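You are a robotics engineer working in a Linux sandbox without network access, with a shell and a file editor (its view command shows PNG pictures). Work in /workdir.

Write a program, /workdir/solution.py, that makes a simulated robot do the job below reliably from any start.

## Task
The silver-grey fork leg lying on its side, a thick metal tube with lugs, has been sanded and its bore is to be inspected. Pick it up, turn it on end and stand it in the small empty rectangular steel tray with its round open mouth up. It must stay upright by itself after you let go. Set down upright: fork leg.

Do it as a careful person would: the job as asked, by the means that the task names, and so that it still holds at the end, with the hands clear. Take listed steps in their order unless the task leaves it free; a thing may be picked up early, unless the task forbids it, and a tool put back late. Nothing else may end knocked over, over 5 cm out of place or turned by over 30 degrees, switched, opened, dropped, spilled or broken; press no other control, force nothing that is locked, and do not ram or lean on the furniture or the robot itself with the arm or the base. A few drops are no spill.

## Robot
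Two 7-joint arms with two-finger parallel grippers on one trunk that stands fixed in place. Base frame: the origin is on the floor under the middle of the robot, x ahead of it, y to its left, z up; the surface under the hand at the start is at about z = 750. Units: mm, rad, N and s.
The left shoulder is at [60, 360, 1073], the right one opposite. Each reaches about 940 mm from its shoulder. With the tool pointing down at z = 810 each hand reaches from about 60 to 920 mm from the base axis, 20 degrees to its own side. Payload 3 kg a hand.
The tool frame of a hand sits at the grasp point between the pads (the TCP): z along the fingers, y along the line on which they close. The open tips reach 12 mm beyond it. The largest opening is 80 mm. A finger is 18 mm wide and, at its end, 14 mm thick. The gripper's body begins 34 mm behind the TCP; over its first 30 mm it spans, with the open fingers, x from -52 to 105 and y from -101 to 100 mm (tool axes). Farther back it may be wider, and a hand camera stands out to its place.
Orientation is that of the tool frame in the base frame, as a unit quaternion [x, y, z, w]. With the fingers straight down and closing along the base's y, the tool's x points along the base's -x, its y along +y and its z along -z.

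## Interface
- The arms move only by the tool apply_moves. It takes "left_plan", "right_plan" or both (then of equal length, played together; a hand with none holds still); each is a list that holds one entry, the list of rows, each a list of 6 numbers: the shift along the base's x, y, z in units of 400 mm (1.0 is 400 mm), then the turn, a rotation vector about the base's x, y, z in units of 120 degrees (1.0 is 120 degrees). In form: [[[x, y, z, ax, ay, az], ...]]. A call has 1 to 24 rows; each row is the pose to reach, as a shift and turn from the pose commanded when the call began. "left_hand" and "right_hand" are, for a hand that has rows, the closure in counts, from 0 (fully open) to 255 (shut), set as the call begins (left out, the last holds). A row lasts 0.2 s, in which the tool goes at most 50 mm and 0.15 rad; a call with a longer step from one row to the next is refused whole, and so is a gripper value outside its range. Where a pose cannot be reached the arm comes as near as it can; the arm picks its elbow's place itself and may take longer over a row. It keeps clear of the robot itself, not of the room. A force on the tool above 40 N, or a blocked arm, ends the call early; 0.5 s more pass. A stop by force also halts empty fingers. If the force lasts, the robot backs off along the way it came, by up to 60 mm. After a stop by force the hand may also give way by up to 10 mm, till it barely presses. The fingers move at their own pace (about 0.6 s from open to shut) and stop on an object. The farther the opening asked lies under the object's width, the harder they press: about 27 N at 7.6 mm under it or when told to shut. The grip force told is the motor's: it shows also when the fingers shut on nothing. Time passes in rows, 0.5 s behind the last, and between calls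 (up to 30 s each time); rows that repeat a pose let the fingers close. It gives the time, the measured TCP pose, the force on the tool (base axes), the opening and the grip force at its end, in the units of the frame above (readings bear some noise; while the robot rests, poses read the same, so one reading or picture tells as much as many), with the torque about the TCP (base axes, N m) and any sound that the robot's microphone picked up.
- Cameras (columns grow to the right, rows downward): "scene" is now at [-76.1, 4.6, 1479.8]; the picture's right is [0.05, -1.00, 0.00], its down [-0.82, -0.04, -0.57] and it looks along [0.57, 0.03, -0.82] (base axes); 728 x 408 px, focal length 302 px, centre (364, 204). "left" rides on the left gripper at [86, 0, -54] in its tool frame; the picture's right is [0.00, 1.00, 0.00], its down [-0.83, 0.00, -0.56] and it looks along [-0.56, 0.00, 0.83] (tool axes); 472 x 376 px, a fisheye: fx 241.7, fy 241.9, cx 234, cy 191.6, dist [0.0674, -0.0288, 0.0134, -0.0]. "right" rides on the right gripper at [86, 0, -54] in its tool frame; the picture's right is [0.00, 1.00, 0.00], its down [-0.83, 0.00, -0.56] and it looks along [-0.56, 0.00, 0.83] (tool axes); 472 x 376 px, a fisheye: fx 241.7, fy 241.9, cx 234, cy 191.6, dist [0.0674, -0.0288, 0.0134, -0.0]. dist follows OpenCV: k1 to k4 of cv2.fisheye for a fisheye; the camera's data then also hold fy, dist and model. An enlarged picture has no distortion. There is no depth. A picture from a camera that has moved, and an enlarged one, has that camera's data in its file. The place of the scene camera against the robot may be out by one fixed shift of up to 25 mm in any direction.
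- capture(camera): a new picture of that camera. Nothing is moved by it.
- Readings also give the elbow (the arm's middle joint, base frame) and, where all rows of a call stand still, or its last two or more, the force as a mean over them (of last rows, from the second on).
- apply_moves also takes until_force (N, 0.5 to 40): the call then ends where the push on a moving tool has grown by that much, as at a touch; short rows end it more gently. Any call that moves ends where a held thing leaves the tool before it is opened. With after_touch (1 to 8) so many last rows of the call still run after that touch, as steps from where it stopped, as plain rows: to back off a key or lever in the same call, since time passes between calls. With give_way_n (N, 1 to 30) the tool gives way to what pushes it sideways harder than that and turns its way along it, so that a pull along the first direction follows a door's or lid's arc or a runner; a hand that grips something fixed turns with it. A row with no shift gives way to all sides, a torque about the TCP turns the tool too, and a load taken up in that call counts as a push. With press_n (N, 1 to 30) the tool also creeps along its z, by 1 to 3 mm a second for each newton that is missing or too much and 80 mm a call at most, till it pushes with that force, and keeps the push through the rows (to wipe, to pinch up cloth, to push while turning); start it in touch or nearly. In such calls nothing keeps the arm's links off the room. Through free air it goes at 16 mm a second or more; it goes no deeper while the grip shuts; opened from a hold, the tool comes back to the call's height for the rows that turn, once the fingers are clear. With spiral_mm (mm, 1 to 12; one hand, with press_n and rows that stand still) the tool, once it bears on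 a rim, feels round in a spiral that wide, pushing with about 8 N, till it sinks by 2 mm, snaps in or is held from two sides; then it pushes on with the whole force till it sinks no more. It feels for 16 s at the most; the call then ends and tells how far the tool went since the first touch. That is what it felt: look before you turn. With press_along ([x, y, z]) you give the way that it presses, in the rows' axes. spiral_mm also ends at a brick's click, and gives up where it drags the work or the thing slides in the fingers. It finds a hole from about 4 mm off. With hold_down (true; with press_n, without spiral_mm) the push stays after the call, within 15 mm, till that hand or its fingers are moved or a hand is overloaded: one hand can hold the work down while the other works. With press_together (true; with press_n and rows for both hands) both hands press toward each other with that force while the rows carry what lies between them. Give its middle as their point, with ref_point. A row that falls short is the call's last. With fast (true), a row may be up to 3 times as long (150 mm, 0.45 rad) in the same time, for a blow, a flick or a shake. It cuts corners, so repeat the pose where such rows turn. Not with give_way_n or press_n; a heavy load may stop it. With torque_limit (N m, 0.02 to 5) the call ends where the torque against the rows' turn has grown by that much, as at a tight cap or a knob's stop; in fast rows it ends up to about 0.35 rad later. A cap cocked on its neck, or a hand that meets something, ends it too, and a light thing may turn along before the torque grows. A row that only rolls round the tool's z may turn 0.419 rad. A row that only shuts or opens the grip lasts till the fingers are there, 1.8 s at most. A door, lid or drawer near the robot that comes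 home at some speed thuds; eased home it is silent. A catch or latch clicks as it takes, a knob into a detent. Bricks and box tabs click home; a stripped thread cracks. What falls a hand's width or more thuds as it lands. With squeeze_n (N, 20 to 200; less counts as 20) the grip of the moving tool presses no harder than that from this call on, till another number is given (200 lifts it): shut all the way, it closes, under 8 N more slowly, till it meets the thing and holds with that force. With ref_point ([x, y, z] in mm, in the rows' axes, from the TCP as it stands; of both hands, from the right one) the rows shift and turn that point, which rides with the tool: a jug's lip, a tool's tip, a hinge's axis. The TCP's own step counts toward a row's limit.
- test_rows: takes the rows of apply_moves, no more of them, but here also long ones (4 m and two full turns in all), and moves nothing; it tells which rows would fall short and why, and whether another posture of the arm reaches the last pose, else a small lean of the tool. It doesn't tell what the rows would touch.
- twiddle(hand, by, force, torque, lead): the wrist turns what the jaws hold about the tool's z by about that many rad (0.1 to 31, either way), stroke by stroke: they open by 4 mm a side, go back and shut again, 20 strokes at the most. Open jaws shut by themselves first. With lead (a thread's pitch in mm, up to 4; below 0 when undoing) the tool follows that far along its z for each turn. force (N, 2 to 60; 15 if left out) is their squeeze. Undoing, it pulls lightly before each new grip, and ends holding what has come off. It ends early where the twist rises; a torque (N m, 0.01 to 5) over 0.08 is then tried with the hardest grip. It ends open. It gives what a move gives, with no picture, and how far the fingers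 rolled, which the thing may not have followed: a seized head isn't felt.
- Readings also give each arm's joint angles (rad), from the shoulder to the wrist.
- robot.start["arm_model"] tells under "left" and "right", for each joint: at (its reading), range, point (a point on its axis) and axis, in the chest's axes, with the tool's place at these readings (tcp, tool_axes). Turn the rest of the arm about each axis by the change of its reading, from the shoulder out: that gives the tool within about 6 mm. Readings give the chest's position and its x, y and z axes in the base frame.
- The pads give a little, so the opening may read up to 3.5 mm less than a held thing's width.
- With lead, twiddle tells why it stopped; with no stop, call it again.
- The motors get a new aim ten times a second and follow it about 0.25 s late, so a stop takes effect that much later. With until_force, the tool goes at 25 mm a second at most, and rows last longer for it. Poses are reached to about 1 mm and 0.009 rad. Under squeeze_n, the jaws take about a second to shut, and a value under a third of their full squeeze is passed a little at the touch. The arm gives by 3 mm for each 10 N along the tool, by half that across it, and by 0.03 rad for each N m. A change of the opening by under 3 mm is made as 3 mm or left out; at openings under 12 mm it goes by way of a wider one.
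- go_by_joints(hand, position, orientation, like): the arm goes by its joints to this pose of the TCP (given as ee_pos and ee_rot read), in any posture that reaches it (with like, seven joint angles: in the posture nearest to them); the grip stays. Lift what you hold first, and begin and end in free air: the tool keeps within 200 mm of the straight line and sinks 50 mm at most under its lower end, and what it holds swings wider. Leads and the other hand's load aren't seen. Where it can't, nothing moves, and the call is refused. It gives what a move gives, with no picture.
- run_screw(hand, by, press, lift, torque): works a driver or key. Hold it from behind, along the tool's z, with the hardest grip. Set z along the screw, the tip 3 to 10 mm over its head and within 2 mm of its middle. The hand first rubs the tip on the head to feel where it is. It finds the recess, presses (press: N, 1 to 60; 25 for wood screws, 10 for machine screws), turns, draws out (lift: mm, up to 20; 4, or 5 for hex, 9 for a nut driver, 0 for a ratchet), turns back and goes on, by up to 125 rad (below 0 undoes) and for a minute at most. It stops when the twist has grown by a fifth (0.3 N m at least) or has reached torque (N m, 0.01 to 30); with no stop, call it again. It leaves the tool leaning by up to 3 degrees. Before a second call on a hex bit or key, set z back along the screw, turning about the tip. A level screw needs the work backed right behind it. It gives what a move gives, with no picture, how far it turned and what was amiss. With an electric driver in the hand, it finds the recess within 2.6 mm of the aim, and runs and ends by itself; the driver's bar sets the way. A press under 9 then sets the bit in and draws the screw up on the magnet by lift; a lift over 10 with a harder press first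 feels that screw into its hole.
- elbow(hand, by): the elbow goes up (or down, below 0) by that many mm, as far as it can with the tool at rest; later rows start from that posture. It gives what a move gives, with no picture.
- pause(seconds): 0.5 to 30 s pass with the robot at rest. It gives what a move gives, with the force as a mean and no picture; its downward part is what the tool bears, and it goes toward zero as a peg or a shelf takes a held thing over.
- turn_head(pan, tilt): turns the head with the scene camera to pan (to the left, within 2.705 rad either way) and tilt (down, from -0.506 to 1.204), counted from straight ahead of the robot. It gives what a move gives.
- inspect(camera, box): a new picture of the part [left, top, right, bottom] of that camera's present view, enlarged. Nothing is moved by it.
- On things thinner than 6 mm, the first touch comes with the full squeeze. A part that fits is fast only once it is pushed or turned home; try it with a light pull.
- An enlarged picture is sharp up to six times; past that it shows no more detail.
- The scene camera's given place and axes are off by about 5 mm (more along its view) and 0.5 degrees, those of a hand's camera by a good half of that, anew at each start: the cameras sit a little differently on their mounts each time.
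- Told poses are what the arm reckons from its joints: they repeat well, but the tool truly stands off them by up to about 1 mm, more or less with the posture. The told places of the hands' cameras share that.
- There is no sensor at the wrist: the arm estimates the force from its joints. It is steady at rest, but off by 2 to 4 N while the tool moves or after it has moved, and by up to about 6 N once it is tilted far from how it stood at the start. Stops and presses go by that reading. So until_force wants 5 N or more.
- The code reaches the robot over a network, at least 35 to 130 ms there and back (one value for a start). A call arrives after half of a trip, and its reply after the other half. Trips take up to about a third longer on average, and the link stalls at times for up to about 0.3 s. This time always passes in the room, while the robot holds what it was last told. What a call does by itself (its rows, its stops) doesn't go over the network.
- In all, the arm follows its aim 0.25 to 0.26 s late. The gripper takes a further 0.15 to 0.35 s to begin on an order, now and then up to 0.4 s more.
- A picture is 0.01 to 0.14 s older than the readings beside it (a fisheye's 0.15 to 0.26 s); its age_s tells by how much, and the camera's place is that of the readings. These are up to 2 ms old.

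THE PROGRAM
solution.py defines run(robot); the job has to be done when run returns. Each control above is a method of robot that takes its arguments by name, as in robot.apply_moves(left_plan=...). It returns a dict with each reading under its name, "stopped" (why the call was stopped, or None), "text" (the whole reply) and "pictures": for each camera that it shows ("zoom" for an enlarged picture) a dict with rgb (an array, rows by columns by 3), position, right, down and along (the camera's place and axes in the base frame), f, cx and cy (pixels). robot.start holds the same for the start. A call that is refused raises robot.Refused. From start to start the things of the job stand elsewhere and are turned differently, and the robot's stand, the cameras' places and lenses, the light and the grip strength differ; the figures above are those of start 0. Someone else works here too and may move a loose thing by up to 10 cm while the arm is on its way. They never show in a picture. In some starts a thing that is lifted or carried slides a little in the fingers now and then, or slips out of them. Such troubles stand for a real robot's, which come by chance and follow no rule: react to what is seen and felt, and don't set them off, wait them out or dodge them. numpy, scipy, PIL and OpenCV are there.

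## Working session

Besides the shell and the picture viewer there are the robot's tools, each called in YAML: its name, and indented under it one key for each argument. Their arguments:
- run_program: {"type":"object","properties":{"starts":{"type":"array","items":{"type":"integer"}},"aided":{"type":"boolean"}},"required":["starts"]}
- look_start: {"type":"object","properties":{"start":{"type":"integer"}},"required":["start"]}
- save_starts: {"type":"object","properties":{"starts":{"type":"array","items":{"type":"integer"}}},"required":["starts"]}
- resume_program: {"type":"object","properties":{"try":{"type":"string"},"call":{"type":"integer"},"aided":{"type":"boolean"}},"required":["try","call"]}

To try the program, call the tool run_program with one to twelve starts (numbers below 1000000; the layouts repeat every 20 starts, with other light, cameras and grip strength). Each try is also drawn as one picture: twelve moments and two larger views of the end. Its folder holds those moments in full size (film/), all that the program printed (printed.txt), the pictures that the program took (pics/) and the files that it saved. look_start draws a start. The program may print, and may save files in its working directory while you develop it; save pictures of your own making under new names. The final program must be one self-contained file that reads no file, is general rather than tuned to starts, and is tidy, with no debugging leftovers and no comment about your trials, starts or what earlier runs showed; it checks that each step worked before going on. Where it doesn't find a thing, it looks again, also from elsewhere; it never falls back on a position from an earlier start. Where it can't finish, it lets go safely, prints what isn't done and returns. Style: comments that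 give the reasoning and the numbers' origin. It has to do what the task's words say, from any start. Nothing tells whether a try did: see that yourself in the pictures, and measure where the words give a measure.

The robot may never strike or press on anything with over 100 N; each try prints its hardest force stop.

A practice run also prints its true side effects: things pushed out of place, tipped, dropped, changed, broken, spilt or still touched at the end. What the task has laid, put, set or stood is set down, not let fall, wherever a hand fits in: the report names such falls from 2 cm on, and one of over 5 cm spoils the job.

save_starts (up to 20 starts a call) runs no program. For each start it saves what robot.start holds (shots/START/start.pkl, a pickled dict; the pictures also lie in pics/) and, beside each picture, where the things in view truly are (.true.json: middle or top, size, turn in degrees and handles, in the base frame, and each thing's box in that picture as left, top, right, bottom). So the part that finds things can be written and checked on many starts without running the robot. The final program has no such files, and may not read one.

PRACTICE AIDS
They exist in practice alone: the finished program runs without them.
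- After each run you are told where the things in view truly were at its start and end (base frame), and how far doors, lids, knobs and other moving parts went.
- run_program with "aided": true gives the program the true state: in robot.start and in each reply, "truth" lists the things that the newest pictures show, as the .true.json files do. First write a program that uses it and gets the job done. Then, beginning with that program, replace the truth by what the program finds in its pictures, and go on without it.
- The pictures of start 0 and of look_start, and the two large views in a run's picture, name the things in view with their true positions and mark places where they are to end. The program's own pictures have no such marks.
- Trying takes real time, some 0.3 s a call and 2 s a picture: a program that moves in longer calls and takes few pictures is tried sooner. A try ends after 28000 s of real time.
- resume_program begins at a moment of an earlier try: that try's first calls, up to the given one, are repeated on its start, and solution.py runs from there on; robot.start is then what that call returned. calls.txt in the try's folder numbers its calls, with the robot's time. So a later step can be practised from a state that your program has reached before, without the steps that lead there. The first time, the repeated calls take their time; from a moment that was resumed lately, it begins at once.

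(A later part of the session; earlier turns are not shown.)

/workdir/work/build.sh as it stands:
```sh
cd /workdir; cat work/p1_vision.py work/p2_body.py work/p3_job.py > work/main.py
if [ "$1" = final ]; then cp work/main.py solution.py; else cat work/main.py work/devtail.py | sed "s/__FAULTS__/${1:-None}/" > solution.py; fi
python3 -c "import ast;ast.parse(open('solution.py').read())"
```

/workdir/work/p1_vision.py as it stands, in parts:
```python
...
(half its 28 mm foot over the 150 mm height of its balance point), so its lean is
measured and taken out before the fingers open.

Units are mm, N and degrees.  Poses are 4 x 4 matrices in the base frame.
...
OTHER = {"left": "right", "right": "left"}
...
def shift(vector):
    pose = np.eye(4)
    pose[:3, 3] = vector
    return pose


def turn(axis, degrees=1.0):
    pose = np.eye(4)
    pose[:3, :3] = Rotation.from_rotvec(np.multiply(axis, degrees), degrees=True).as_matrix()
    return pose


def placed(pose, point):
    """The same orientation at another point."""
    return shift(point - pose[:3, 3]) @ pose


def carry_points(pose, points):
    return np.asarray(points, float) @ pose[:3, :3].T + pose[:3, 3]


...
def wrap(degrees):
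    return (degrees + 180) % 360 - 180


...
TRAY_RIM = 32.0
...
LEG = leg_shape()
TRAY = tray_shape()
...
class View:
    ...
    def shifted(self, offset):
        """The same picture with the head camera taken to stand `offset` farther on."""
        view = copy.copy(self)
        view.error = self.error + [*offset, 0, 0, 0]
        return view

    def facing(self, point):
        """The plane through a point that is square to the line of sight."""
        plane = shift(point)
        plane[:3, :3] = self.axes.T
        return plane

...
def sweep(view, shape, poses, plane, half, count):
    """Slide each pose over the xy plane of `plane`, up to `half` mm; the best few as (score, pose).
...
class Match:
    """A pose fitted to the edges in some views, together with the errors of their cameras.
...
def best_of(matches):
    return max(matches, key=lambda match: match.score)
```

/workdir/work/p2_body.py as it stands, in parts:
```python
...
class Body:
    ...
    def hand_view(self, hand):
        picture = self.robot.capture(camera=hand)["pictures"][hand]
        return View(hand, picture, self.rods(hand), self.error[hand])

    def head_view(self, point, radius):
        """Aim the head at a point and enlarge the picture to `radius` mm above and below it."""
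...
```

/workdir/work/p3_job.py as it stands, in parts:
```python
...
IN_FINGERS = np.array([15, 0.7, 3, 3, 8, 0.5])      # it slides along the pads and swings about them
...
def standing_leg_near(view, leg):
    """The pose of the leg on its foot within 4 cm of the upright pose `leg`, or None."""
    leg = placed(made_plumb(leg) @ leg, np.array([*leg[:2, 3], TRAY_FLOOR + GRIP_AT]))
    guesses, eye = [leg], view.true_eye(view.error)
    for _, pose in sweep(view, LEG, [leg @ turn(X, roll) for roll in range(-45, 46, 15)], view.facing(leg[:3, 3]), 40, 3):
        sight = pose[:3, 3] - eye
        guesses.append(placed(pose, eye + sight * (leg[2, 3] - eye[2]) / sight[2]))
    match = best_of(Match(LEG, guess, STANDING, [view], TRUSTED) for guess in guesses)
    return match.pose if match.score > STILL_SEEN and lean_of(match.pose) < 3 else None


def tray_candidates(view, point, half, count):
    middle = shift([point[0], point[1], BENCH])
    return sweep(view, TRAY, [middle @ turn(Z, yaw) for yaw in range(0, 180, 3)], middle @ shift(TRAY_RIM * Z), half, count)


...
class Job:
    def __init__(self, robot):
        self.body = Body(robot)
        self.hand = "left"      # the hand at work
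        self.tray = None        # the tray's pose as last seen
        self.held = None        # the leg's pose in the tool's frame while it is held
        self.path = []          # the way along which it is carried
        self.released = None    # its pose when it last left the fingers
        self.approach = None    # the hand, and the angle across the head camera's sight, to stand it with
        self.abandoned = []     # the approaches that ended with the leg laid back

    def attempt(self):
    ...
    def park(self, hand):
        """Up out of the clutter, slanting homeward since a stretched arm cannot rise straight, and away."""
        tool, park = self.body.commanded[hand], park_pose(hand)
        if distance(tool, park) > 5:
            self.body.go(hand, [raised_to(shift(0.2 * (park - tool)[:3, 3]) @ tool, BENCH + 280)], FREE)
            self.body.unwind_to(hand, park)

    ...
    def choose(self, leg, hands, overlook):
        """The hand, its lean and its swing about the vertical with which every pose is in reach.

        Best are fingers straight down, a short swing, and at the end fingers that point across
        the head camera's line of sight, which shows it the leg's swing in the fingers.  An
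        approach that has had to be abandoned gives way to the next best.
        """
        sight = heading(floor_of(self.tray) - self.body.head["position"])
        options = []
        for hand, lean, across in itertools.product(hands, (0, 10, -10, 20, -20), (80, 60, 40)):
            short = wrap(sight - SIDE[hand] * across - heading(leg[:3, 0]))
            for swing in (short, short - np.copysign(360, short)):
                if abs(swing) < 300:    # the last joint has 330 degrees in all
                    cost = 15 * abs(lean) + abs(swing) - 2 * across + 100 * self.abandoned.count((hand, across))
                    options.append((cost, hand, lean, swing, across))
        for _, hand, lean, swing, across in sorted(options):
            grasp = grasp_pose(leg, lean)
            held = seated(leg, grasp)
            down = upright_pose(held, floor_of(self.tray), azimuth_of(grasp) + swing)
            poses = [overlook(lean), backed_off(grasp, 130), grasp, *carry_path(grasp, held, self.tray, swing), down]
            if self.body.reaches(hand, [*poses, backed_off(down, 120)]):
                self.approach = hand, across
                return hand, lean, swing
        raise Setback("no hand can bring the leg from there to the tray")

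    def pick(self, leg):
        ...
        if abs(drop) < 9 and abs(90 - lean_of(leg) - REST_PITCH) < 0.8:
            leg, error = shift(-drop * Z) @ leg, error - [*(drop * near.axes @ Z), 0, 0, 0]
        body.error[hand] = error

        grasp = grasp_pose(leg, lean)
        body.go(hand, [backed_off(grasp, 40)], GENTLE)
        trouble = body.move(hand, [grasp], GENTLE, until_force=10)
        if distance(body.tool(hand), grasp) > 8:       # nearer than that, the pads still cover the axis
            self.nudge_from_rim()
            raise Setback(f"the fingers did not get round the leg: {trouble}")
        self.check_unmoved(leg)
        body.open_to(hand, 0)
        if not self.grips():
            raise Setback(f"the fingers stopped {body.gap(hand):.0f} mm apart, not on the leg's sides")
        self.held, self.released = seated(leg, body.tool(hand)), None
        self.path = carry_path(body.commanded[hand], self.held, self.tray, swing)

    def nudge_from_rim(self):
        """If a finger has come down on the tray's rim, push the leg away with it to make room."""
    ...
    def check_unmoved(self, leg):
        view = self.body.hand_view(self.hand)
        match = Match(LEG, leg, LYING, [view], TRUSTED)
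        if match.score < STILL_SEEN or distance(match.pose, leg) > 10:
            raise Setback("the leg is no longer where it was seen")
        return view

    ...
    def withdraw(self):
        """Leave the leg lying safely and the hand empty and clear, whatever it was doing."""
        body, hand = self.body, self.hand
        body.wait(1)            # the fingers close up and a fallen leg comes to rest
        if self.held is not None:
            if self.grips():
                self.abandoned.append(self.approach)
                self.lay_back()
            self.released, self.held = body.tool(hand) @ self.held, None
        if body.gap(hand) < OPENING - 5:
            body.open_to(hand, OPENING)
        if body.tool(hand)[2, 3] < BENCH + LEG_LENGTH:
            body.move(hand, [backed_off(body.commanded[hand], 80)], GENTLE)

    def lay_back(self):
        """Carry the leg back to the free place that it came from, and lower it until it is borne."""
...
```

```bash
cd /workdir/work && python3 - <<'EOF'
def rep(a,b):
    global s
    assert s.count(a)==1,a
    s=s.replace(a,b)
s=open('p3_job.py').read()
rep('''                    cost = 15 * abs(lean) + abs(swing) - 2 * across + 100 * self.abandoned.count((hand, across))
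                    options.append((cost, hand, lean, swing, across))
''','''                    options.append((15 * abs(lean) + abs(swing) - 2 * across + distrust, hand, lean, swing, across))
''')
rep('''            short = wrap(sight''','''            distrust = sum(160 if angle == across else 100 for tried, angle in self.abandoned if tried == hand)
            short = wrap(sight''')
rep('''            self.nudge_from_rim()
''','''            self.abandoned.append(self.approach)
            self.nudge_from_rim()
''')
rep("# the approaches that ended with the leg laid back","# the approaches with which the hand got stuck")
open('p3_job.py','w').write(s)
EOF
sed -n '/^class Job/,$p' p3_job.py; awk 'length>120{print FILENAME": "FNR": "length}' p1_vision.py p2_body.py p3_job.py
```

```text
class Job:
    def __init__(self, robot):
        self.body = Body(robot)
        self.hand = "left"      # the hand at work
        self.tray = None        # the tray's pose as last seen
        self.held = None        # the leg's pose in the tool's frame while it is held
        self.path = []          # the way along which it is carried
        self.released = None    # its pose when it last left the fingers
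        self.approach = None    # the hand, and the angle across the head camera's sight, to stand it with
        self.abandoned = []     # the approaches with which the hand got stuck

    def attempt(self):
        self.park(self.hand)
        self.park(OTHER[self.hand])
        if self.released is not None and lean_of(self.released) < DROOP and self.stands():
            return
        leg = self.survey()
        self.pick(leg)
        self.carry()
        self.stand()
        self.let_go()
        self.body.wait(2)       # a leg that is going to topple does so within a second
        if not self.stands():
            raise Setback("the leg is not seen standing in the tray")

    # -- looking

    def park(self, hand):
        """Up out of the clutter, slanting homeward since a stretched arm cannot rise straight, and away."""
        tool, park = self.body.commanded[hand], park_pose(hand)
        if distance(tool, park) > 5:
            self.body.go(hand, [raised_to(shift(0.2 * (park - tool)[:3, 3]) @ tool, BENCH + 280)], FREE)
            self.body.unwind_to(hand, park)

    def bench_views(self):
        """Ever more views of the bench within reach, each with the patches to search in it."""
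        def patches(y, offsets):
            return [(x, y + offset) for x in (700, 400) for offset in offsets]

        def from_hand(hand, point):
            # From 500 mm the fingers pass over anything as tall as the leg on end.
            self.body.go(hand, [overlook_pose(point, 500)], FREE)
            view = self.body.hand_view(hand)
            self.park(hand)
            return view

        if self.released is not None:       # the leg is most likely near where it left the fingers
            spot = np.array([*self.released[:2, 3], BENCH])
            yield self.body.head_view(spot, 300), [spot]
            yield from_hand(self.hand, spot), [spot]
        yield self.body.head_view(np.array([650.0, 0, BENCH]), 400), patches(0, (0, -300, 300))
        for y in (-450, 450):
            yield self.body.head_view(np.array([600.0, y, BENCH]), 350), patches(y, (-150, 150))
        for hand, side in SIDE.items():
            yield from_hand(hand, np.array([650.0, 150 * side, BENCH])), patches(150 * side, (-150, 150))

    def search(self, view, patches, candidates, confirm):
        """Take a closer look at the three most promising spots of a view."""
        spots = sorted((spot for patch in patches for spot in candidates(view, patch, 170, 2)), key=lambda spot: -spot[0])
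        for _, pose in spots[:3]:
            found = confirm(self.body.head_view(pose[:3, 3], 210) if view.camera == "scene" else view, pose[:3, 3])
            if found is not None:
                return found
        return None

    def survey(self):
        """Find the tray and return the lying leg's pose; the head camera may be out by some 30 mm."""
        leg = tray = None
        if self.tray is not None:       # once known, it need not be empty: the leg may have fallen in
            tray = tray_near(self.body.head_view(self.tray[:3, 3], 260), self.tray[:3, 3])
        for view, patches in self.bench_views():
            if tray is None:
                tray = self.search(view, patches, tray_candidates, empty_tray_near)
            if leg is None:
                leg = self.search(view, patches, lying_candidates, lying_leg_near)
            if tray is not None and leg is not None:
                self.tray = tray
                return leg
        raise Setback(f"the {'fork leg' if leg is None else 'empty tray'} was not found")

    # -- picking up

    def choose(self, leg, hands, overlook):
        """The hand, its lean and its swing about the vertical with which every pose is in reach.

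        Best are fingers straight down, a short swing, and at the end fingers that point across
        the head camera's line of sight, which shows it the leg's swing in the fingers.  An
        approach that has had to be abandoned gives way to the next best.
        """
        sight = heading(floor_of(self.tray) - self.body.head["position"])
        options = []
        for hand, lean, across in itertools.product(hands, (0, 10, -10, 20, -20), (80, 60, 40)):
            distrust = sum(160 if angle == across else 100 for tried, angle in self.abandoned if tried == hand)
            short = wrap(sight - SIDE[hand] * across - heading(leg[:3, 0]))
            for swing in (short, short - np.copysign(360, short)):
                if abs(swing) < 300:    # the last joint has 330 degrees in all
                    options.append((15 * abs(lean) + abs(swing) - 2 * across + distrust, hand, lean, swing, across))
        for _, hand, lean, swing, across in sorted(options):
            grasp = grasp_pose(leg, lean)
            held = seated(leg, grasp)
            down = upright_pose(held, floor_of(self.tray), azimuth_of(grasp) + swing)
            poses = [overlook(lean), backed_off(grasp, 130), grasp, *carry_path(grasp, held, self.tray, swing), down]
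            if self.body.reaches(hand, [*poses, backed_off(down, 120)]):
                self.approach = hand, across
                return hand, lean, swing
        raise Setback("no hand can bring the leg from there to the tray")

    def pick(self, leg):
        """Look from above and from close by, as the leg may have been moved, and shut the fingers on it."""
        body, spot = self.body, leg[:3, 3]

        def overlook(lean, bearing=0):
            return overlook_pose(spot, 300 + 6 * abs(lean), bearing)

        hand, lean, _ = self.choose(leg, SIDE, overlook)
        self.hand = hand
        for bearing in (0, -45 * SIDE[hand]):
            body.go(hand, [overlook(lean, bearing)], FREE, **body.closure(hand, OPENING))
            far = body.hand_view(hand)
            leg = lying_leg_near(far, spot)
            if leg is not None:
                break
        else:
            raise Setback("the hand camera does not show the leg")
        _, lean, swing = self.choose(leg, [hand], lambda lean: body.commanded[hand])

        body.go(hand, [backed_off(grasp_pose(leg, lean), way) for way in (130, 60)], FREE)
        near = self.check_unmoved(leg)
        # Two views with the hand turned between them also tell how its camera is mounted.
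        match = Match(LEG, leg, LYING, [far, near], body.doubt)
        leg, error = match.pose, match.errors[hand]
        # They cannot tell its height, but a leg that lies flat can: 9 mm is the most it is out by.
        drop = leg[2, 3] - BENCH - REST_HEIGHT
        if abs(drop) < 9 and abs(90 - lean_of(leg) - REST_PITCH) < 0.8:
            leg, error = shift(-drop * Z) @ leg, error - [*(drop * near.axes @ Z), 0, 0, 0]
        body.error[hand] = error

        grasp = grasp_pose(leg, lean)
        body.go(hand, [backed_off(grasp, 40)], GENTLE)
        trouble = body.move(hand, [grasp], GENTLE, until_force=10)
        if distance(body.tool(hand), grasp) > 8:       # nearer than that, the pads still cover the axis
            self.abandoned.append(self.approach)
            self.nudge_from_rim()
            raise Setback(f"the fingers did not get round the leg: {trouble}")
        self.check_unmoved(leg)
        body.open_to(hand, 0)
        if not self.grips():
            raise Setback(f"the fingers stopped {body.gap(hand):.0f} mm apart, not on the leg's sides")
        self.held, self.released = seated(leg, body.tool(hand)), None
        self.path = carry_path(body.commanded[hand], self.held, self.tray, swing)

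    def nudge_from_rim(self):
        """If a finger has come down on the tray's rim, push the leg away with it to make room."""
        tool = self.body.commanded[self.hand]
        for side in (-1, 1):
            tip = carry_points(np.linalg.inv(self.tray) @ tool, [0, side * (OPENING / 2 + 7), 12])
            if abs(max(abs(tip[:2]) - TRAY_OUTER)) < 30:        # the most that the head camera is out by
                away = -side * 50 * unit(tool[:3, 1] * [1, 1, 0])
                self.body.move(self.hand, [shift(4 * Z) @ tool, shift(4 * Z + away) @ tool], GENTLE, until_force=15)
                return

    def check_unmoved(self, leg):
        view = self.body.hand_view(self.hand)
        match = Match(LEG, leg, LYING, [view], TRUSTED)
        if match.score < STILL_SEEN or distance(match.pose, leg) > 10:
            raise Setback("the leg is no longer where it was seen")
        return view

    def grips(self):
        """The pads may read 3.5 mm less than the leg's width; across its corners it is 10 mm wider."""
        return -4 < self.body.gap(self.hand) - LEG_WIDTH < 10

    def check_grip(self):
        if not self.grips():
            raise Setback("the leg has slipped out of the fingers")

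    def carry(self):
        """Lift the leg, see that it still sits well between the pads, and turn it on end over the tray."""
        body, hand = self.body, self.hand
        body.go(hand, self.path[:1], GENTLE)
        self.check_grip()
        tool = body.tool(hand)
        leg = held_leg(body.hand_view(hand), tool, self.held)
        if leg is not None:
            before, self.held = self.held, np.linalg.inv(tool) @ leg
            if depth_in_fingers(self.held) - depth_in_fingers(before) > 12:     # the pads end there
                raise Setback("the leg has sunk to the fingertips")
        body.go(hand, self.path[1:], LADEN)

    # -- setting down

    def measure_held(self):
        """See how the leg sits in the fingers; returns the head camera's view, corrected by it."""
        body, hand = self.body, self.hand
        self.check_grip()
        tool, close = body.tool(hand), body.hand_view(hand)
        leg = held_leg(close, tool, self.held)
        leg, views = (tool @ self.held, []) if leg is None else (leg, [close])

        # The hand camera looks along the leg and reads its lean to a degree or two; the head camera
        # sees it from the side.  Whatever shift it sees against the hand is its own error.
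        side = body.head_view(carry_points(leg, -70 * X), 260)
        swung = [placed(turn(tool[:3, 1], swing) @ leg, leg[:3, 3]) for swing in np.arange(-18, 19, 1.5)]
        spots = [leg] + [pose for _, pose in sweep(side, LEG, swung, side.facing(leg[:3, 3]), 50, 3)]
        match = best_of(Match(LEG, placed(spot, leg[:3, 3]), IN_FINGERS, [side.shifted(leg[:3, 3] - spot[:3, 3]), *views],
                              body.doubt, tool) for spot in spots)
        if min(match.scores) > STILL_SEEN:
            leg = match.pose
            side.error = body.error["scene"] = match.errors["scene"]
        elif not views:
            raise Setback("neither camera shows the leg in the hand")
        self.held = np.linalg.inv(tool) @ leg
        return side

    def stand(self):
        """Bring the leg plumb over the tray's middle and lower it until the floor bears it."""
        body, hand = self.body, self.hand
        touched = False
        for _ in range(10):
            view = self.measure_held()
            tray = tray_near(view, self.tray[:3, 3])
            if tray is None:
                raise Setback("the tray is no longer where it was seen")
            self.tray, leg = tray, body.tool(hand) @ self.held
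            height = carry_points(leg, FOOT)[2] - TRAY_FLOOR
            if not over_floor(leg, tray, 35):       # half the foot's diagonal, and 12 mm for errors
                self.hover(height, BENCH + CLEARANCE + SLIDE - TRAY_FLOOR)
            elif height > 25 or lean_of(leg) > PLUMB:
                self.hover(height, 15)
            elif not touched:
                touched = self.touch_down(height)
                continue
            else:
                return
            touched = False
        raise Setback("the leg would not stay plumb on the tray's floor")

    def hover(self, height, goal):
        """From `height` to `goal` over the floor's middle, plumb, turning the hand only if reach asks it."""
        body, hand = self.body, self.hand
        tool = body.commanded[hand]
        lifted = shift(max(0, goal - height) * Z) @ tool
        for swing in (0, 15, -15, 30, -30, 45, -45):
            down = upright_pose(self.held, floor_of(self.tray), azimuth_of(tool) + swing)
            poses = [lifted, shift(goal * Z) @ down]
            if body.reaches(hand, [*poses, down, backed_off(down, 70)]):
                return body.go(hand, poses, GENTLE)
        raise Setback("the tray is out of this hand's reach")

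    def touch_down(self, height):
        """Lower the leg until something takes its 7 N of weight; tells whether that is the floor.

        The force reading drifts by some newtons, so a stop that comes more than 4 mm early
        counts only if a second push gets no deeper.
        """
        body, hand = self.body, self.hand
        expected = body.tool(hand)[2, 3] - height
        bottom = shift(-(max(height, 0) + 12) * Z) @ body.commanded[hand]
        for _ in range(3):
            before = body.tool(hand)[2, 3]
            stopped = body.move(hand, [bottom], FEELING, until_force=6)
            self.check_grip()
            now = body.tool(hand)[2, 3]
            if not stopped or now < expected + 4 or now > before - 2:
                return bool(stopped)
        return False

    def let_go(self):
        """Open, and draw the fingers straight back: slowly until their tips are past the lugs."""
        body, hand = self.body, self.hand
        self.released, self.held = body.tool(hand) @ self.held, None
        body.open_to(hand, 80)
        if body.gap(hand) < OPENING:
            raise Setback("the fingers did not open")
        body.go(hand, [backed_off(body.commanded[hand], 60)], GENTLE)
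        body.move(hand, [backed_off(body.commanded[hand], 60)], LADEN)

    def stands(self):
        """Whether the head camera, or else a hand's, shows the leg on its foot in the tray."""
        body = self.body
        for camera in ("scene", self.hand, OTHER[self.hand]):
            view = body.head_view(carry_points(self.released, -70 * X), 260) if camera == "scene" else body.hand_view(camera)
            leg = standing_leg_near(view, self.released)
            if leg is not None:
                tray = tray_near(view, self.tray[:3, 3])
                return over_floor(leg, self.tray if tray is None else tray, 0)
        return False

    # -- after a setback

    def withdraw(self):
        """Leave the leg lying safely and the hand empty and clear, whatever it was doing."""
        body, hand = self.body, self.hand
        body.wait(1)            # the fingers close up and a fallen leg comes to rest
        if self.held is not None:
            if self.grips():
                self.abandoned.append(self.approach)
                self.lay_back()
            self.released, self.held = body.tool(hand) @ self.held, None
        if body.gap(hand) < OPENING - 5:
            body.open_to(hand, OPENING)
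        if body.tool(hand)[2, 3] < BENCH + LEG_LENGTH:
            body.move(hand, [backed_off(body.commanded[hand], 80)], GENTLE)

    def lay_back(self):
        """Carry the leg back to the free place that it came from, and lower it until it is borne."""
        body, hand = self.body, self.hand
        tool = body.commanded[hand]
        nearest = int(np.argmin([distance(pose, tool) + 3 * twist(pose, tool) for pose in self.path]))
        if nearest:     # 100 mm higher than it came: the leg can slide that far before its flare catches
            way_back = [shift(100 * Z) @ pose for pose in self.path[nearest::-1]]
            body.move(hand, [raised_to(tool, way_back[0][2, 3]), *way_back], LADEN)
        tool = body.commanded[hand]
        body.move(hand, [shift((BENCH + REST_HEIGHT - tool[2, 3]) * Z) @ tool], GENTLE, until_force=10)


def run(robot):
    job = Job(robot)
    for _ in range(8):
        try:
            job.attempt()
            print("The fork leg stands upright in the tray, mouth up.")
            return
        except (Setback, robot.Refused) as setback:
            print("Setback:", setback)
            job.withdraw()
    print("Not done: the fork leg has not been stood upright in the tray.")
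p3_job.py: 63: 122
p3_job.py: 72: 124
p3_job.py: 229: 122
p3_job.py: 375: 122
p3_job.py: 452: 125
```

```bash
cd /workdir/work && python3 - <<'EOF'
def rep(a,b):
    global s
    assert s.count(a)==1,a
    s=s.replace(a,b)
s=open('p3_job.py').read()
rep('''                self.abandoned.append(self.approach)
                self.lay_back()
''','''                self.lay_back()
''')
rep('''        if nearest:     # 100 mm higher than it came: the leg can slide that far before its flare catches
''','''        if nearest:
            self.abandoned.append(self.approach)
            # 100 mm higher than it came: the leg can slide that far before its flare catches.
''')
rep('''    for _, pose in sweep(view, LEG, [leg @ turn(X, roll) for roll in range(-45, 46, 15)], view.facing(leg[:3, 3]), 40, 3):
''','''    rolled = [leg @ turn(X, roll) for roll in range(-45, 46, 15)]
    for _, pose in sweep(view, LEG, rolled, view.facing(leg[:3, 3]), 40, 3):
''')
rep('''    return sweep(view, TRAY, [middle @ turn(Z, yaw) for yaw in range(0, 180, 3)], middle @ shift(TRAY_RIM * Z), half, count)
''','''    poses = [middle @ turn(Z, yaw) for yaw in range(0, 180, 3)]
    return sweep(view, TRAY, poses, middle @ shift(TRAY_RIM * Z), half, count)
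''')
rep('''        spots = sorted((spot for patch in patches for spot in candidates(view, patch, 170, 2)), key=lambda spot: -spot[0])
        for _, pose in spots[:3]:
''','''        spots = [spot for patch in patches for spot in candidates(view, patch, 170, 2)]
        for _, pose in sorted(spots, key=lambda spot: -spot[0])[:3]:
''')
rep('''        match = best_of(Match(LEG, placed(spot, leg[:3, 3]), IN_FINGERS, [side.shifted(leg[:3, 3] - spot[:3, 3]), *views],
                              body.doubt, tool) for spot in spots)
''','''        match = best_of(Match(LEG, placed(spot, leg[:3, 3]), IN_FINGERS,
                              [side.shifted(leg[:3, 3] - spot[:3, 3]), *views], body.doubt, tool) for spot in spots)
''')
rep('''        body = self.body
        for camera in ("scene", self.hand, OTHER[self.hand]):
            view = body.head_view(carry_points(self.released, -70 * X), 260) if camera == "scene" else body.hand_view(camera)
''','''        body, shank = self.body, carry_points(self.released, -70 * X)
        for camera in ("scene", self.hand, OTHER[self.hand]):
            view = body.head_view(shank, 260) if camera == "scene" else body.hand_view(camera)
''')
rep('''    def attempt(self):
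        self.park(self.hand)
''','''    def attempt(self):
        """The whole job from a fresh look; raises Setback at the first step that does not work."""
        self.park(self.hand)
''')
rep('''    def check_unmoved(self, leg):
''','''    def check_unmoved(self, leg):
        """Returns the hand camera's view if it shows the leg within the 13 mm that the fingers spare."""
''')
open('p3_job.py','w').write(s)
s=open('p1_vision.py').read()
rep('''measured and taken out before the fingers open.
''','''measured and taken out before the fingers open.  After any setback the hand lays the
leg down or draws back, and the job begins again with a fresh look.
''')
open('p1_vision.py','w').write(s)
EOF
awk 'length>120{print FILENAME": "FNR": "length}' p1_vision.py p2_body.py p3_job.py; sh build.sh final; cd ..; python3 -m pyflakes solution.py 2>&1 | head; grep -n -i "truth\|open(\|pickle\|start [0-9]\|trial\|debug" solution.py; wc -l solution.py
```

```text
python3.13: No module named pyflakes
1032 solution.py
```

run_program:
  starts: [2040,2041,2042,2043,2044,2045,2046,2047,2048,2049]

```text
start 2040: the program ran to its end; ended at 108 s after 63 calls; force stops 0; side effects: none; picture: runs/016_start2040/film.png
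truly, at the start (base frame, mm): fork leg middle [775.0, 146.0, 772.0], turned -103.0 degrees; small steel tray top [490.0, -219.0, 754.0], turned -15.0 degrees; small steel tray middle [490.0, -219.0, 766.0], turned -15.0 degrees; wrench battery middle [742.0, -409.0, 784.0], turned -133.0 degrees; wrench battery release key middle [713.0, -456.0, 783.0], turned to -0.0 degrees (shut 0.0, open 12.0); 14 mm socket middle [722.0, 419.0, 769.0], turned -90.0 degrees; red screwdriver middle [677.0, 480.0, 770.0], turned -32.0 degrees
truly, at the end (base frame, mm): fork leg middle [489.0, -218.0, 916.0], turned -103.0 degrees; small steel tray top [490.0, -219.0, 754.0], turned -15.0 degrees; small steel tray middle [490.0, -219.0, 766.0], turned -15.0 degrees; wrench battery middle [742.0, -409.0, 784.0], turned -133.0 degrees; emery cloth strip middle [864.0, 55.0, 757.0], its own corners [[798.0, 98.0, 757.0], [906.0, -8.0, 756.0], [927.0, 9.0, 757.0], [819.0, 116.0, 757.0]], 100% lying open; round red rag middle [871.0, 44.0, 753.0], its own corners [[777.0, 88.0, 753.0], [829.0, -47.0, 753.0], [961.0, 2.0, 753.0], [915.0, 137.0, 753.0]], 100% lying open; wrench battery release key middle [713.0, -456.0, 783.0], turned to -0.0 degrees (shut 0.0, open 12.0)
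truly, parts that move: wrench battery release key turns from 0 (shut) to 12 (open) degrees: -0 at the start, -0 to -0 on the way, -0 at the end; blue pliers handle turns from 0 (shut) to 30 (open) degrees: 0 at the start, 0 to 0 on the way, 0 at the end; wrench trigger slides from 0 (shut) to 7 (open) mm: -0 at the start, -0 to -0 on the way, -0 at the end
Setback: the left hand did not get there: stopped in row 6 (left hand): the held thing left the tool; the commanded pose is now the measured one
The fork leg stands upright in the tray, mouth up.

start 2041: the program ran to its end; ended at 72 s after 42 calls; force stops 0; side effects: none; picture: runs/016_start2041/film.png
truly, at the start (base frame, mm): fork leg middle [775.0, 96.0, 772.0], turned -103.0 degrees; small steel tray top [500.0, -391.0, 754.0], turned 151.0 degrees; small steel tray middle [500.0, -391.0, 766.0], turned 151.0 degrees; red screwdriver middle [677.0, 430.0, 770.0], turned -32.0 degrees; ratchet handle middle [729.0, 522.0, 804.0], turned -165.0 degrees; wrench battery middle [742.0, -460.0, 784.0], turned -133.0 degrees; wrench battery release key middle [713.0, -506.0, 783.0], turned to -0.0 degrees (shut 0.0, open 12.0); club hammer middle [812.0, 507.0, 789.0], turned -163.0 degrees; long bolt middle [681.0, 712.0, 760.0], turned -140.0 degrees; caliper bolt middle [660.0, 770.0, 761.0], turned -128.0 degrees; air hose middle [689.0, 708.0, 747.0]
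truly, at the end (base frame, mm): fork leg middle [500.0, -391.0, 916.0], turned -115.0 degrees; small steel tray top [500.0, -391.0, 754.0], turned 151.0 degrees; small steel tray middle [500.0, -391.0, 766.0], turned 151.0 degrees; wrench battery middle [742.0, -460.0, 784.0], turned -133.0 degrees; wrench battery release key middle [713.0, -506.0, 783.0], turned to -0.0 degrees (shut 0.0, open 12.0); wrench trigger middle [805.0, -552.0, 783.0], slid to -0.0 (shut 0.0, open 7.0); wrench direction switch middle [833.0, -547.0, 783.0], slid to 0.0 (shut 0.0, open 3.0); impact wrench middle [813.0, -550.0, 783.0], turned -133.0 degrees
truly, parts that move: wrench battery release key turns from 0 (shut) to 12 (open) degrees: -0 at the start, -0 to -0 on the way, -0 at the end; blue pliers handle turns from 0 (shut) to 30 (open) degrees: 0 at the start, 0 to 0 on the way, 0 at the end; wrench anvil turns from 0 (shut) to 360 (open) degrees: 0 at the start, 0 to 0 on the way, 0 at the end; wrench trigger slides from 0 (shut) to 7 (open) mm: -0 at the start, -0 to -0 on the way, -0 at the end; wrench direction switch slides from 0 (shut) to 3 (open) mm: 0 at the start, 0 to 0 on the way, 0 at the end
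The fork leg stands upright in the tray, mouth up.

start 2042: the program ran to its end; ended at 156 s after 92 calls; force stops 0; side effects: none; picture: runs/016_start2042/film.png
truly, at the start (base frame, mm): fork leg middle [775.0, 196.0, 772.0], turned -103.0 degrees; small steel tray top [456.0, -54.0, 754.0], turned 1.0 degrees; red screwdriver middle [677.0, 530.0, 770.0], turned -32.0 degrees; 14 mm socket middle [723.0, 468.0, 769.0], turned -90.0 degrees; club hammer middle [812.0, 607.0, 789.0], turned -163.0 degrees; blue pliers middle [773.0, 542.0, 764.0], turned 16.0 degrees; ratchet handle middle [729.0, 622.0, 804.0], turned -165.0 degrees; blue pliers handle middle [750.0, 557.0, 763.0], turned to 0.0 degrees (shut 0.0, open 30.0); wrench battery middle [742.0, -360.0, 784.0], turned -133.0 degrees; T-handle socket wrench middle [788.0, 527.0, 765.0], turned -149.0 degrees; small steel tray middle [456.0, -54.0, 766.0], turned 1.0 degrees; tool tray middle [794.0, 573.0, 775.0], turned -143.0 degrees; 17 mm spanner middle [753.0, 627.0, 756.0], turned -145.0 degrees; yellow pliers middle [804.0, 621.0, 762.0], turned 20.0 degrees; 14 mm spanner middle [797.0, 597.0, 756.0], turned -144.0 degrees; 12 mm spanner middle [819.0, 569.0, 756.0], turned -142.0 degrees
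truly, at the end (base frame, mm): fork leg middle [447.0, -55.0, 916.0], turned 114.0 degrees; small steel tray top [447.0, -53.0, 754.0], turned 0.0 degrees; small steel tray middle [447.0, -53.0, 766.0], turned 0.0 degrees
truly, parts that move: blue pliers handle turns from 0 (shut) to 30 (open) degrees: 0 at the start, 0 to 0 on the way, 0 at the end; wrench trigger slides from 0 (shut) to 7 (open) mm: -0 at the start, -0 to -0 on the way, -0 at the end; yellow pliers handle turns from 0 (shut) to 30 (open) degrees: 2 at the start, 2 to 2 on the way, 2 at the end; wrench battery release key turns from 0 (shut) to 12 (open) degrees: -0 at the start, -0 to -0 on the way, -0 at the end; wrench direction switch slides from 0 (shut) to 3 (open) mm: 0 at the start, 0 to 0 on the way, 0 at the end; wrench anvil turns from 0 (shut) to 360 (open) degrees: 0 at the start, 0 to 0 on the way, 0 at the end
Setback: the left hand did not get there: stopped in row 23 (left hand): the held thing left the tool; the commanded pose is now the measured one
Setback: the fingers did not get round the leg: stopped in row 4 (left hand): the force on the tool changed by as much as was asked; the commanded pose now lies on the row's line, as far along as the tool got
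The fork leg stands upright in the tray, mouth up.

start 2043: the program ran to its end; ended at 108 s after 63 calls; force stops 0; side effects: none; picture: runs/016_start2043/film.png
truly, at the start (base frame, mm): fork leg middle [775.0, 146.0, 772.0], turned -103.0 degrees; small steel tray top [532.0, -312.0, 754.0], turned -11.0 degrees; small steel tray middle [532.0, -312.0, 766.0], turned -11.0 degrees; wrench battery middle [742.0, -410.0, 784.0], turned -133.0 degrees; wrench battery release key middle [713.0, -456.0, 783.0], turned to -0.0 degrees (shut 0.0, open 12.0); wrench trigger middle [805.0, -502.0, 783.0], slid to -0.0 (shut 0.0, open 7.0); impact wrench middle [813.0, -500.0, 783.0], turned -133.0 degrees; 14 mm socket middle [723.0, 418.0, 769.0], turned -90.0 degrees; emery cloth strip middle [864.0, 55.0, 757.0], its own corners [[798.0, 98.0, 757.0], [906.0, -9.0, 756.0], [927.0, 9.0, 757.0], [819.0, 116.0, 757.0]], 100% lying open; wrench anvil middle [784.0, -614.0, 781.0], turned to 0.0 degrees (shut 0.0, open 360.0); round red rag middle [871.0, 44.0, 753.0], its own corners [[777.0, 88.0, 753.0], [829.0, -47.0, 753.0], [961.0, 2.0, 753.0], [915.0, 137.0, 753.0]], 100% lying open; red screwdriver middle [677.0, 480.0, 770.0], turned -32.0 degrees; blue pliers middle [773.0, 492.0, 764.0], turned 16.0 degrees
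truly, at the end (base frame, mm): fork leg middle [533.0, -312.0, 916.0], turned -106.0 degrees; small steel tray top [532.0, -312.0, 754.0], turned -11.0 degrees; small steel tray middle [532.0, -312.0, 766.0], turned -11.0 degrees; wrench battery middle [742.0, -410.0, 784.0], turned -133.0 degrees; wrench battery release key middle [713.0, -456.0, 783.0], turned to -0.0 degrees (shut 0.0, open 12.0); wrench trigger middle [805.0, -502.0, 783.0], slid to -0.0 (shut 0.0, open 7.0); wrench direction switch middle [833.0, -497.0, 783.0], slid to 0.0 (shut 0.0, open 3.0); emery cloth strip middle [864.0, 55.0, 757.0], its own corners [[798.0, 98.0, 757.0], [906.0, -9.0, 756.0], [927.0, 9.0, 757.0], [819.0, 116.0, 757.0]], 100% lying open; round red rag middle [871.0, 44.0, 753.0], its own corners [[777.0, 88.0, 753.0], [829.0, -47.0, 753.0], [961.0, 2.0, 753.0], [915.0, 137.0, 753.0]], 100% lying open; impact wrench middle [813.0, -500.0, 783.0], turned -133.0 degrees
truly, parts that move: wrench battery release key turns from 0 (shut) to 12 (open) degrees: -0 at the start, -0 to -0 on the way, -0 at the end; wrench trigger slides from 0 (shut) to 7 (open) mm: -0 at the start, -0 to -0 on the way, -0 at the end; wrench anvil turns from 0 (shut) to 360 (open) degrees: 0 at the start, 0 to 0 on the way, 0 at the end; blue pliers handle turns from 0 (shut) to 30 (open) degrees: 0 at the start, 0 to 0 on the way, 0 at the end; wrench direction switch slides from 0 (shut) to 3 (open) mm: 0 at the start, 0 to 0 on the way, 0 at the end
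Setback: the left hand did not get there: stopped in row 11 (left hand): the held thing left the tool; the commanded pose is now the measured one
The fork leg stands upright in the tray, mouth up.

start 2044: the program ran to its end; ended at 71 s after 42 calls; force stops 0; side effects: none; picture: runs/016_start2044/film.png
truly, at the start (base frame, mm): fork leg middle [775.0, 146.0, 772.0], turned -103.0 degrees; small steel tray top [518.0, -348.0, 754.0], turned -24.0 degrees; small steel tray middle [518.0, -348.0, 766.0], turned -24.0 degrees; wrench battery release key middle [713.0, -456.0, 783.0], turned to -0.0 degrees (shut 0.0, open 12.0); wrench battery middle [742.0, -410.0, 784.0], turned -133.0 degrees; emery cloth strip middle [864.0, 55.0, 757.0], its own corners [[798.0, 98.0, 757.0], [906.0, -9.0, 756.0], [927.0, 9.0, 757.0], [819.0, 116.0, 757.0]], 100% lying open; round red rag middle [871.0, 44.0, 753.0], its own corners [[777.0, 88.0, 753.0], [829.0, -47.0, 753.0], [961.0, 2.0, 753.0], [915.0, 137.0, 753.0]], 100% lying open; 14 mm socket middle [723.0, 418.0, 769.0], turned -90.0 degrees; wrench trigger middle [805.0, -502.0, 783.0], slid to -0.0 (shut 0.0, open 7.0); red screwdriver middle [677.0, 480.0, 770.0], turned -32.0 degrees
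truly, at the end (base frame, mm): fork leg middle [517.0, -347.0, 916.0], turned -111.0 degrees; small steel tray top [518.0, -348.0, 754.0], turned -24.0 degrees; small steel tray middle [518.0, -348.0, 766.0], turned -24.0 degrees; wrench battery middle [742.0, -410.0, 784.0], turned -133.0 degrees; wrench battery release key middle [713.0, -456.0, 783.0], turned to -0.0 degrees (shut 0.0, open 12.0); wrench trigger middle [805.0, -502.0, 783.0], slid to -0.0 (shut 0.0, open 7.0); wrench direction switch middle [833.0, -497.0, 783.0], slid to 0.0 (shut 0.0, open 3.0); impact wrench middle [813.0, -500.0, 783.0], turned -133.0 degrees
truly, parts that move: wrench battery release key turns from 0 (shut) to 12 (open) degrees: -0 at the start, -0 to -0 on the way, -0 at the end; wrench trigger slides from 0 (shut) to 7 (open) mm: -0 at the start, -0 to -0 on the way, -0 at the end; blue pliers handle turns from 0 (shut) to 30 (open) degrees: 0 at the start, 0 to 0 on the way, 0 at the end; wrench anvil turns from 0 (shut) to 360 (open) degrees: 0 at the start, 0 to 0 on the way, 0 at the end; wrench direction switch slides from 0 (shut) to 3 (open) mm: 0 at the start, 0 to 0 on the way, 0 at the end
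The fork leg stands upright in the tray, mouth up.

start 2045: the program ran to its end; ended at 72 s after 41 calls; force stops 0; side effects: none; picture: runs/016_start2045/film.png
truly, at the start (base frame, mm): fork leg middle [825.0, 146.0, 772.0], turned -103.0 degrees; small steel tray top [567.0, -273.0, 754.0], turned 80.0 degrees; small steel tray middle [567.0, -273.0, 766.0], turned 80.0 degrees; wrench battery release key middle [763.0, -456.0, 783.0], turned to -0.0 degrees (shut 0.0, open 12.0); wrench battery middle [792.0, -410.0, 784.0], turned -133.0 degrees; 14 mm socket middle [773.0, 418.0, 769.0], turned -90.0 degrees; red screwdriver middle [727.0, 480.0, 770.0], turned -32.0 degrees; blue pliers middle [823.0, 492.0, 764.0], turned 16.0 degrees; wrench trigger middle [855.0, -502.0, 783.0], slid to -0.0 (shut 0.0, open 7.0); club hammer middle [862.0, 557.0, 789.0], turned -163.0 degrees; blue pliers handle middle [800.0, 507.0, 763.0], turned to 0.0 degrees (shut 0.0, open 30.0); T-handle socket wrench middle [838.0, 477.0, 765.0], turned -149.0 degrees; impact wrench middle [863.0, -500.0, 783.0], turned -133.0 degrees; ratchet handle middle [779.0, 572.0, 804.0], turned -165.0 degrees; emery cloth strip middle [914.0, 55.0, 757.0], its own corners [[848.0, 98.0, 757.0], [956.0, -9.0, 756.0], [977.0, 9.0, 757.0], [869.0, 116.0, 757.0]], 100% lying open; tool tray middle [844.0, 523.0, 775.0], turned -143.0 degrees
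truly, at the end (base frame, mm): fork leg middle [567.0, -272.0, 916.0], turned -103.0 degrees; small steel tray top [567.0, -273.0, 754.0], turned 80.0 degrees; small steel tray middle [567.0, -273.0, 766.0], turned 80.0 degrees; wrench battery middle [792.0, -410.0, 784.0], turned -133.0 degrees; wrench battery release key middle [763.0, -456.0, 783.0], turned to -0.0 degrees (shut 0.0, open 12.0); emery cloth strip middle [914.0, 55.0, 757.0], its own corners [[848.0, 98.0, 757.0], [956.0, -9.0, 756.0], [977.0, 9.0, 757.0], [869.0, 116.0, 757.0]], 100% lying open; round red rag middle [921.0, 44.0, 753.0], its own corners [[827.0, 88.0, 753.0], [879.0, -47.0, 753.0], [1011.0, 2.0, 753.0], [965.0, 137.0, 753.0]], 100% lying open
truly, parts that move: wrench battery release key turns from 0 (shut) to 12 (open) degrees: -0 at the start, -0 to -0 on the way, -0 at the end; wrench trigger slides from 0 (shut) to 7 (open) mm: -0 at the start, -0 to -0 on the way, -0 at the end; blue pliers handle turns from 0 (shut) to 30 (open) degrees: 0 at the start, 0 to 0 on the way, 0 at the end; wrench anvil turns from 0 (shut) to 360 (open) degrees: 0 at the start, 0 to 0 on the way, 0 at the end; wrench direction switch slides from 0 (shut) to 3 (open) mm: 0 at the start, 0 to 0 on the way, 0 at the end
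The fork leg stands upright in the tray, mouth up.

start 2046: the program ran to its end; ended at 72 s after 41 calls; force stops 0; side effects: none; picture: runs/016_start2046/film.png
truly, at the start (base frame, mm): fork leg middle [725.0, 96.0, 772.0], turned -103.0 degrees; small steel tray top [451.0, -53.0, 754.0], turned 28.0 degrees; small steel tray middle [451.0, -53.0, 766.0], turned 28.0 degrees; 14 mm socket middle [672.0, 368.0, 769.0], turned -90.0 degrees; wrench battery middle [692.0, -460.0, 784.0], turned -133.0 degrees; red screwdriver middle [627.0, 430.0, 770.0], turned -32.0 degrees; club hammer middle [762.0, 507.0, 789.0], turned -163.0 degrees; blue pliers middle [723.0, 442.0, 764.0], turned 16.0 degrees; emery cloth strip middle [814.0, 5.0, 757.0], its own corners [[748.0, 48.0, 757.0], [856.0, -59.0, 756.0], [877.0, -41.0, 757.0], [769.0, 66.0, 757.0]], 100% lying open; round red rag middle [821.0, -6.0, 753.0], its own corners [[727.0, 38.0, 753.0], [779.0, -97.0, 753.0], [911.0, -48.0, 753.0], [865.0, 87.0, 753.0]], 100% lying open; blue pliers handle middle [700.0, 457.0, 763.0], turned to 0.0 degrees (shut 0.0, open 30.0); ratchet handle middle [679.0, 522.0, 804.0], turned -165.0 degrees; T-handle socket wrench middle [738.0, 427.0, 765.0], turned -149.0 degrees; tool tray middle [744.0, 473.0, 775.0], turned -143.0 degrees; 10 mm spanner middle [787.0, 443.0, 756.0], turned -143.0 degrees; 12 mm spanner middle [769.0, 469.0, 756.0], turned -142.0 degrees
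truly, at the end (base frame, mm): fork leg middle [447.0, -52.0, 916.0], turned -89.0 degrees; small steel tray top [451.0, -53.0, 754.0], turned 28.0 degrees; small steel tray middle [451.0, -53.0, 766.0], turned 28.0 degrees; 14 mm socket middle [672.0, 368.0, 769.0], turned -90.0 degrees; emery cloth strip middle [814.0, 5.0, 757.0], its own corners [[748.0, 48.0, 757.0], [856.0, -59.0, 756.0], [877.0, -41.0, 757.0], [769.0, 66.0, 757.0]], 100% lying open; round red rag middle [821.0, -6.0, 753.0], its own corners [[727.0, 38.0, 753.0], [779.0, -97.0, 753.0], [911.0, -48.0, 753.0], [865.0, 87.0, 753.0]], 100% lying open
truly, parts that move: blue pliers handle turns from 0 (shut) to 30 (open) degrees: 0 at the start, 0 to 0 on the way, 0 at the end; wrench trigger slides from 0 (shut) to 7 (open) mm: -0 at the start, -0 to -0 on the way, -0 at the end; wrench direction switch slides from 0 (shut) to 3 (open) mm: 0 at the start, 0 to 0 on the way, 0 at the end
The fork leg stands upright in the tray, mouth up.

start 2047: the program ran to its end; ended at 73 s after 41 calls; force stops 0; side effects: none; picture: runs/016_start2047/film.png
truly, at the start (base frame, mm): fork leg middle [725.0, 96.0, 772.0], turned -103.0 degrees; small steel tray top [433.0, -349.0, 754.0], turned 12.0 degrees; small steel tray middle [433.0, -349.0, 766.0], turned 12.0 degrees; wrench battery release key middle [663.0, -506.0, 783.0], turned to -0.0 degrees (shut 0.0, open 12.0); wrench battery middle [692.0, -459.0, 784.0], turned -133.0 degrees; 14 mm socket middle [672.0, 369.0, 769.0], turned -90.0 degrees; emery cloth strip middle [814.0, 5.0, 757.0], its own corners [[748.0, 48.0, 757.0], [856.0, -58.0, 756.0], [877.0, -41.0, 757.0], [769.0, 66.0, 757.0]],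 100% lying open; round red rag middle [821.0, -6.0, 753.0], its own corners [[727.0, 38.0, 753.0], [779.0, -97.0, 753.0], [911.0, -48.0, 753.0], [865.0, 87.0, 753.0]], 100% lying open; red screwdriver middle [627.0, 430.0, 770.0], turned -32.0 degrees; wrench trigger middle [755.0, -552.0, 783.0], slid to -0.0 (shut 0.0, open 7.0); blue pliers middle [723.0, 442.0, 764.0], turned 16.0 degrees; impact wrench middle [763.0, -550.0, 783.0], turned -133.0 degrees; club hammer middle [762.0, 507.0, 789.0], turned -163.0 degrees; T-handle socket wrench middle [738.0, 427.0, 765.0], turned -149.0 degrees; blue pliers handle middle [700.0, 457.0, 763.0], turned to 0.0 degrees (shut 0.0, open 30.0)
truly, at the end (base frame, mm): fork leg middle [433.0, -347.0, 916.0], turned -115.0 degrees; small steel tray top [433.0, -349.0, 754.0], turned 12.0 degrees; small steel tray middle [433.0, -349.0, 766.0], turned 12.0 degrees; wrench battery middle [692.0, -459.0, 784.0], turned -133.0 degrees; wrench battery release key middle [663.0, -506.0, 783.0], turned to -0.0 degrees (shut 0.0, open 12.0); wrench trigger middle [755.0, -552.0, 783.0], slid to -0.0 (shut 0.0, open 7.0); emery cloth strip middle [814.0, 5.0, 757.0], its own corners [[748.0, 48.0, 757.0], [856.0, -58.0, 756.0], [877.0, -41.0, 757.0], [769.0, 66.0, 757.0]], 100% lying open; round red rag middle [821.0, -6.0, 753.0], its own corners [[727.0, 38.0, 753.0], [779.0, -97.0, 753.0], [911.0, -48.0, 753.0], [865.0, 87.0, 753.0]], 100% lying open
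truly, parts that move: wrench battery release key turns from 0 (shut) to 12 (open) degrees: -0 at the start, -0 to -0 on the way, -0 at the end; wrench trigger slides from 0 (shut) to 7 (open) mm: -0 at the start, -0 to -0 on the way, -0 at the end; blue pliers handle turns from 0 (shut) to 30 (open) degrees: 0 at the start, 0 to 0 on the way, 0 at the end; wrench direction switch slides from 0 (shut) to 3 (open) mm: 0 at the start, 0 to 0 on the way, 0 at the end
The fork leg stands upright in the tray, mouth up.

start 2048: the program ran to its end; ended at 106 s after 63 calls; force stops 0; side effects: none; picture: runs/016_start2048/film.png
truly, at the start (base frame, mm): fork leg middle [825.0, 146.0, 772.0], turned -103.0 degrees; small steel tray top [548.0, -158.0, 754.0], turned 74.0 degrees; small steel tray middle [548.0, -158.0, 766.0], turned 74.0 degrees; 14 mm socket middle [773.0, 418.0, 769.0], turned -90.0 degrees; red screwdriver middle [727.0, 480.0, 770.0], turned -32.0 degrees; club hammer middle [862.0, 557.0, 789.0], turned -163.0 degrees; blue pliers middle [823.0, 492.0, 764.0], turned 16.0 degrees; blue pliers handle middle [800.0, 507.0, 763.0], turned to 0.0 degrees (shut 0.0, open 30.0); ratchet handle middle [779.0, 572.0, 804.0], turned -165.0 degrees; T-handle socket wrench middle [838.0, 477.0, 765.0], turned -149.0 degrees; tool tray middle [844.0, 523.0, 775.0], turned -143.0 degrees
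truly, at the end (base frame, mm): fork leg middle [549.0, -157.0, 916.0], turned -94.0 degrees; small steel tray top [548.0, -158.0, 754.0], turned 74.0 degrees; small steel tray middle [548.0, -158.0, 766.0], turned 74.0 degrees; emery cloth strip middle [914.0, 55.0, 757.0], its own corners [[848.0, 98.0, 757.0], [956.0, -9.0, 756.0], [977.0, 9.0, 757.0], [869.0, 116.0, 757.0]], 100% lying open; round red rag middle [921.0, 44.0, 753.0], its own corners [[827.0, 88.0, 753.0], [879.0, -47.0, 753.0], [1011.0, 2.0, 753.0], [965.0, 137.0, 753.0]], 100% lying open
truly, parts that move: blue pliers handle turns from 0 (shut) to 30 (open) degrees: 0 at the start, 0 to 0 on the way, 0 at the end; wrench battery release key turns from 0 (shut) to 12 (open) degrees: -0 at the start, -0 to -0 on the way, -0 at the end
Setback: the left hand did not get there: stopped in row 7 (left hand): the held thing left the tool; the commanded pose is now the measured one
The fork leg stands upright in the tray, mouth up.

start 2049: the program ran to its end; ended at 69 s after 41 calls; force stops 0; side effects: none; picture: runs/016_start2049/film.png
truly, at the start (base frame, mm): fork leg middle [725.0, 146.0, 772.0], turned -103.0 degrees; small steel tray top [534.0, -186.0, 754.0], turned -89.0 degrees; small steel tray middle [534.0, -186.0, 766.0], turned -89.0 degrees; wrench battery middle [692.0, -410.0, 784.0], turned -133.0 degrees; wrench battery release key middle [663.0, -456.0, 783.0], turned to -0.0 degrees (shut 0.0, open 12.0); 14 mm socket middle [673.0, 418.0, 769.0], turned -90.0 degrees; wrench trigger middle [755.0, -502.0, 783.0], slid to -0.0 (shut 0.0, open 7.0); red screwdriver middle [627.0, 480.0, 770.0], turned -32.0 degrees; impact wrench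 middle [763.0, -500.0, 783.0], turned -133.0 degrees; blue pliers middle [723.0, 492.0, 764.0], turned 16.0 degrees; club hammer middle [762.0, 557.0, 789.0], turned -163.0 degrees; blue pliers handle middle [700.0, 507.0, 763.0], turned to 0.0 degrees (shut 0.0, open 30.0); T-handle socket wrench middle [738.0, 477.0, 765.0], turned -149.0 degrees; emery cloth strip middle [814.0, 55.0, 757.0], its own corners [[748.0, 98.0, 757.0], [856.0, -9.0, 756.0], [877.0, 9.0, 757.0], [769.0, 116.0, 757.0]], 100% lying open; wrench anvil middle [734.0, -614.0, 781.0], turned to 0.0 degrees (shut 0.0, open 360.0); round red rag middle [821.0, 44.0, 753.0], its own corners [[727.0, 88.0, 753.0], [779.0, -47.0, 753.0], [911.0, 2.0, 753.0], [865.0, 137.0, 753.0]], 100% lying open
truly, at the end (base frame, mm): fork leg middle [535.0, -188.0, 916.0], turned -98.0 degrees; small steel tray top [534.0, -186.0, 754.0], turned -89.0 degrees; small steel tray middle [534.0, -186.0, 766.0], turned -89.0 degrees; emery cloth strip middle [814.0, 55.0, 757.0], its own corners [[748.0, 98.0, 757.0], [856.0, -9.0, 756.0], [877.0, 9.0, 757.0], [769.0, 116.0, 757.0]], 100% lying open; round red rag middle [821.0, 44.0, 753.0], its own corners [[727.0, 88.0, 753.0], [779.0, -47.0, 753.0], [911.0, 2.0, 753.0], [865.0, 137.0, 753.0]], 100% lying open; wrench battery middle [692.0, -410.0, 784.0], turned -133.0 degrees; wrench battery release key middle [663.0, -456.0, 783.0], turned to -0.0 degrees (shut 0.0, open 12.0)
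truly, parts that move: wrench battery release key turns from 0 (shut) to 12 (open) degrees: -0 at the start, -0 to -0 on the way, -0 at the end; wrench trigger slides from 0 (shut) to 7 (open) mm: -0 at the start, -0 to -0 on the way, -0 at the end; blue pliers handle turns from 0 (shut) to 30 (open) degrees: 0 at the start, 0 to 0 on the way, 0 at the end; wrench anvil turns from 0 (shut) to 360 (open) degrees: 0 at the start, 0 to 0 on the way, 0 at the end
The fork leg stands upright in the tray, mouth up.
```

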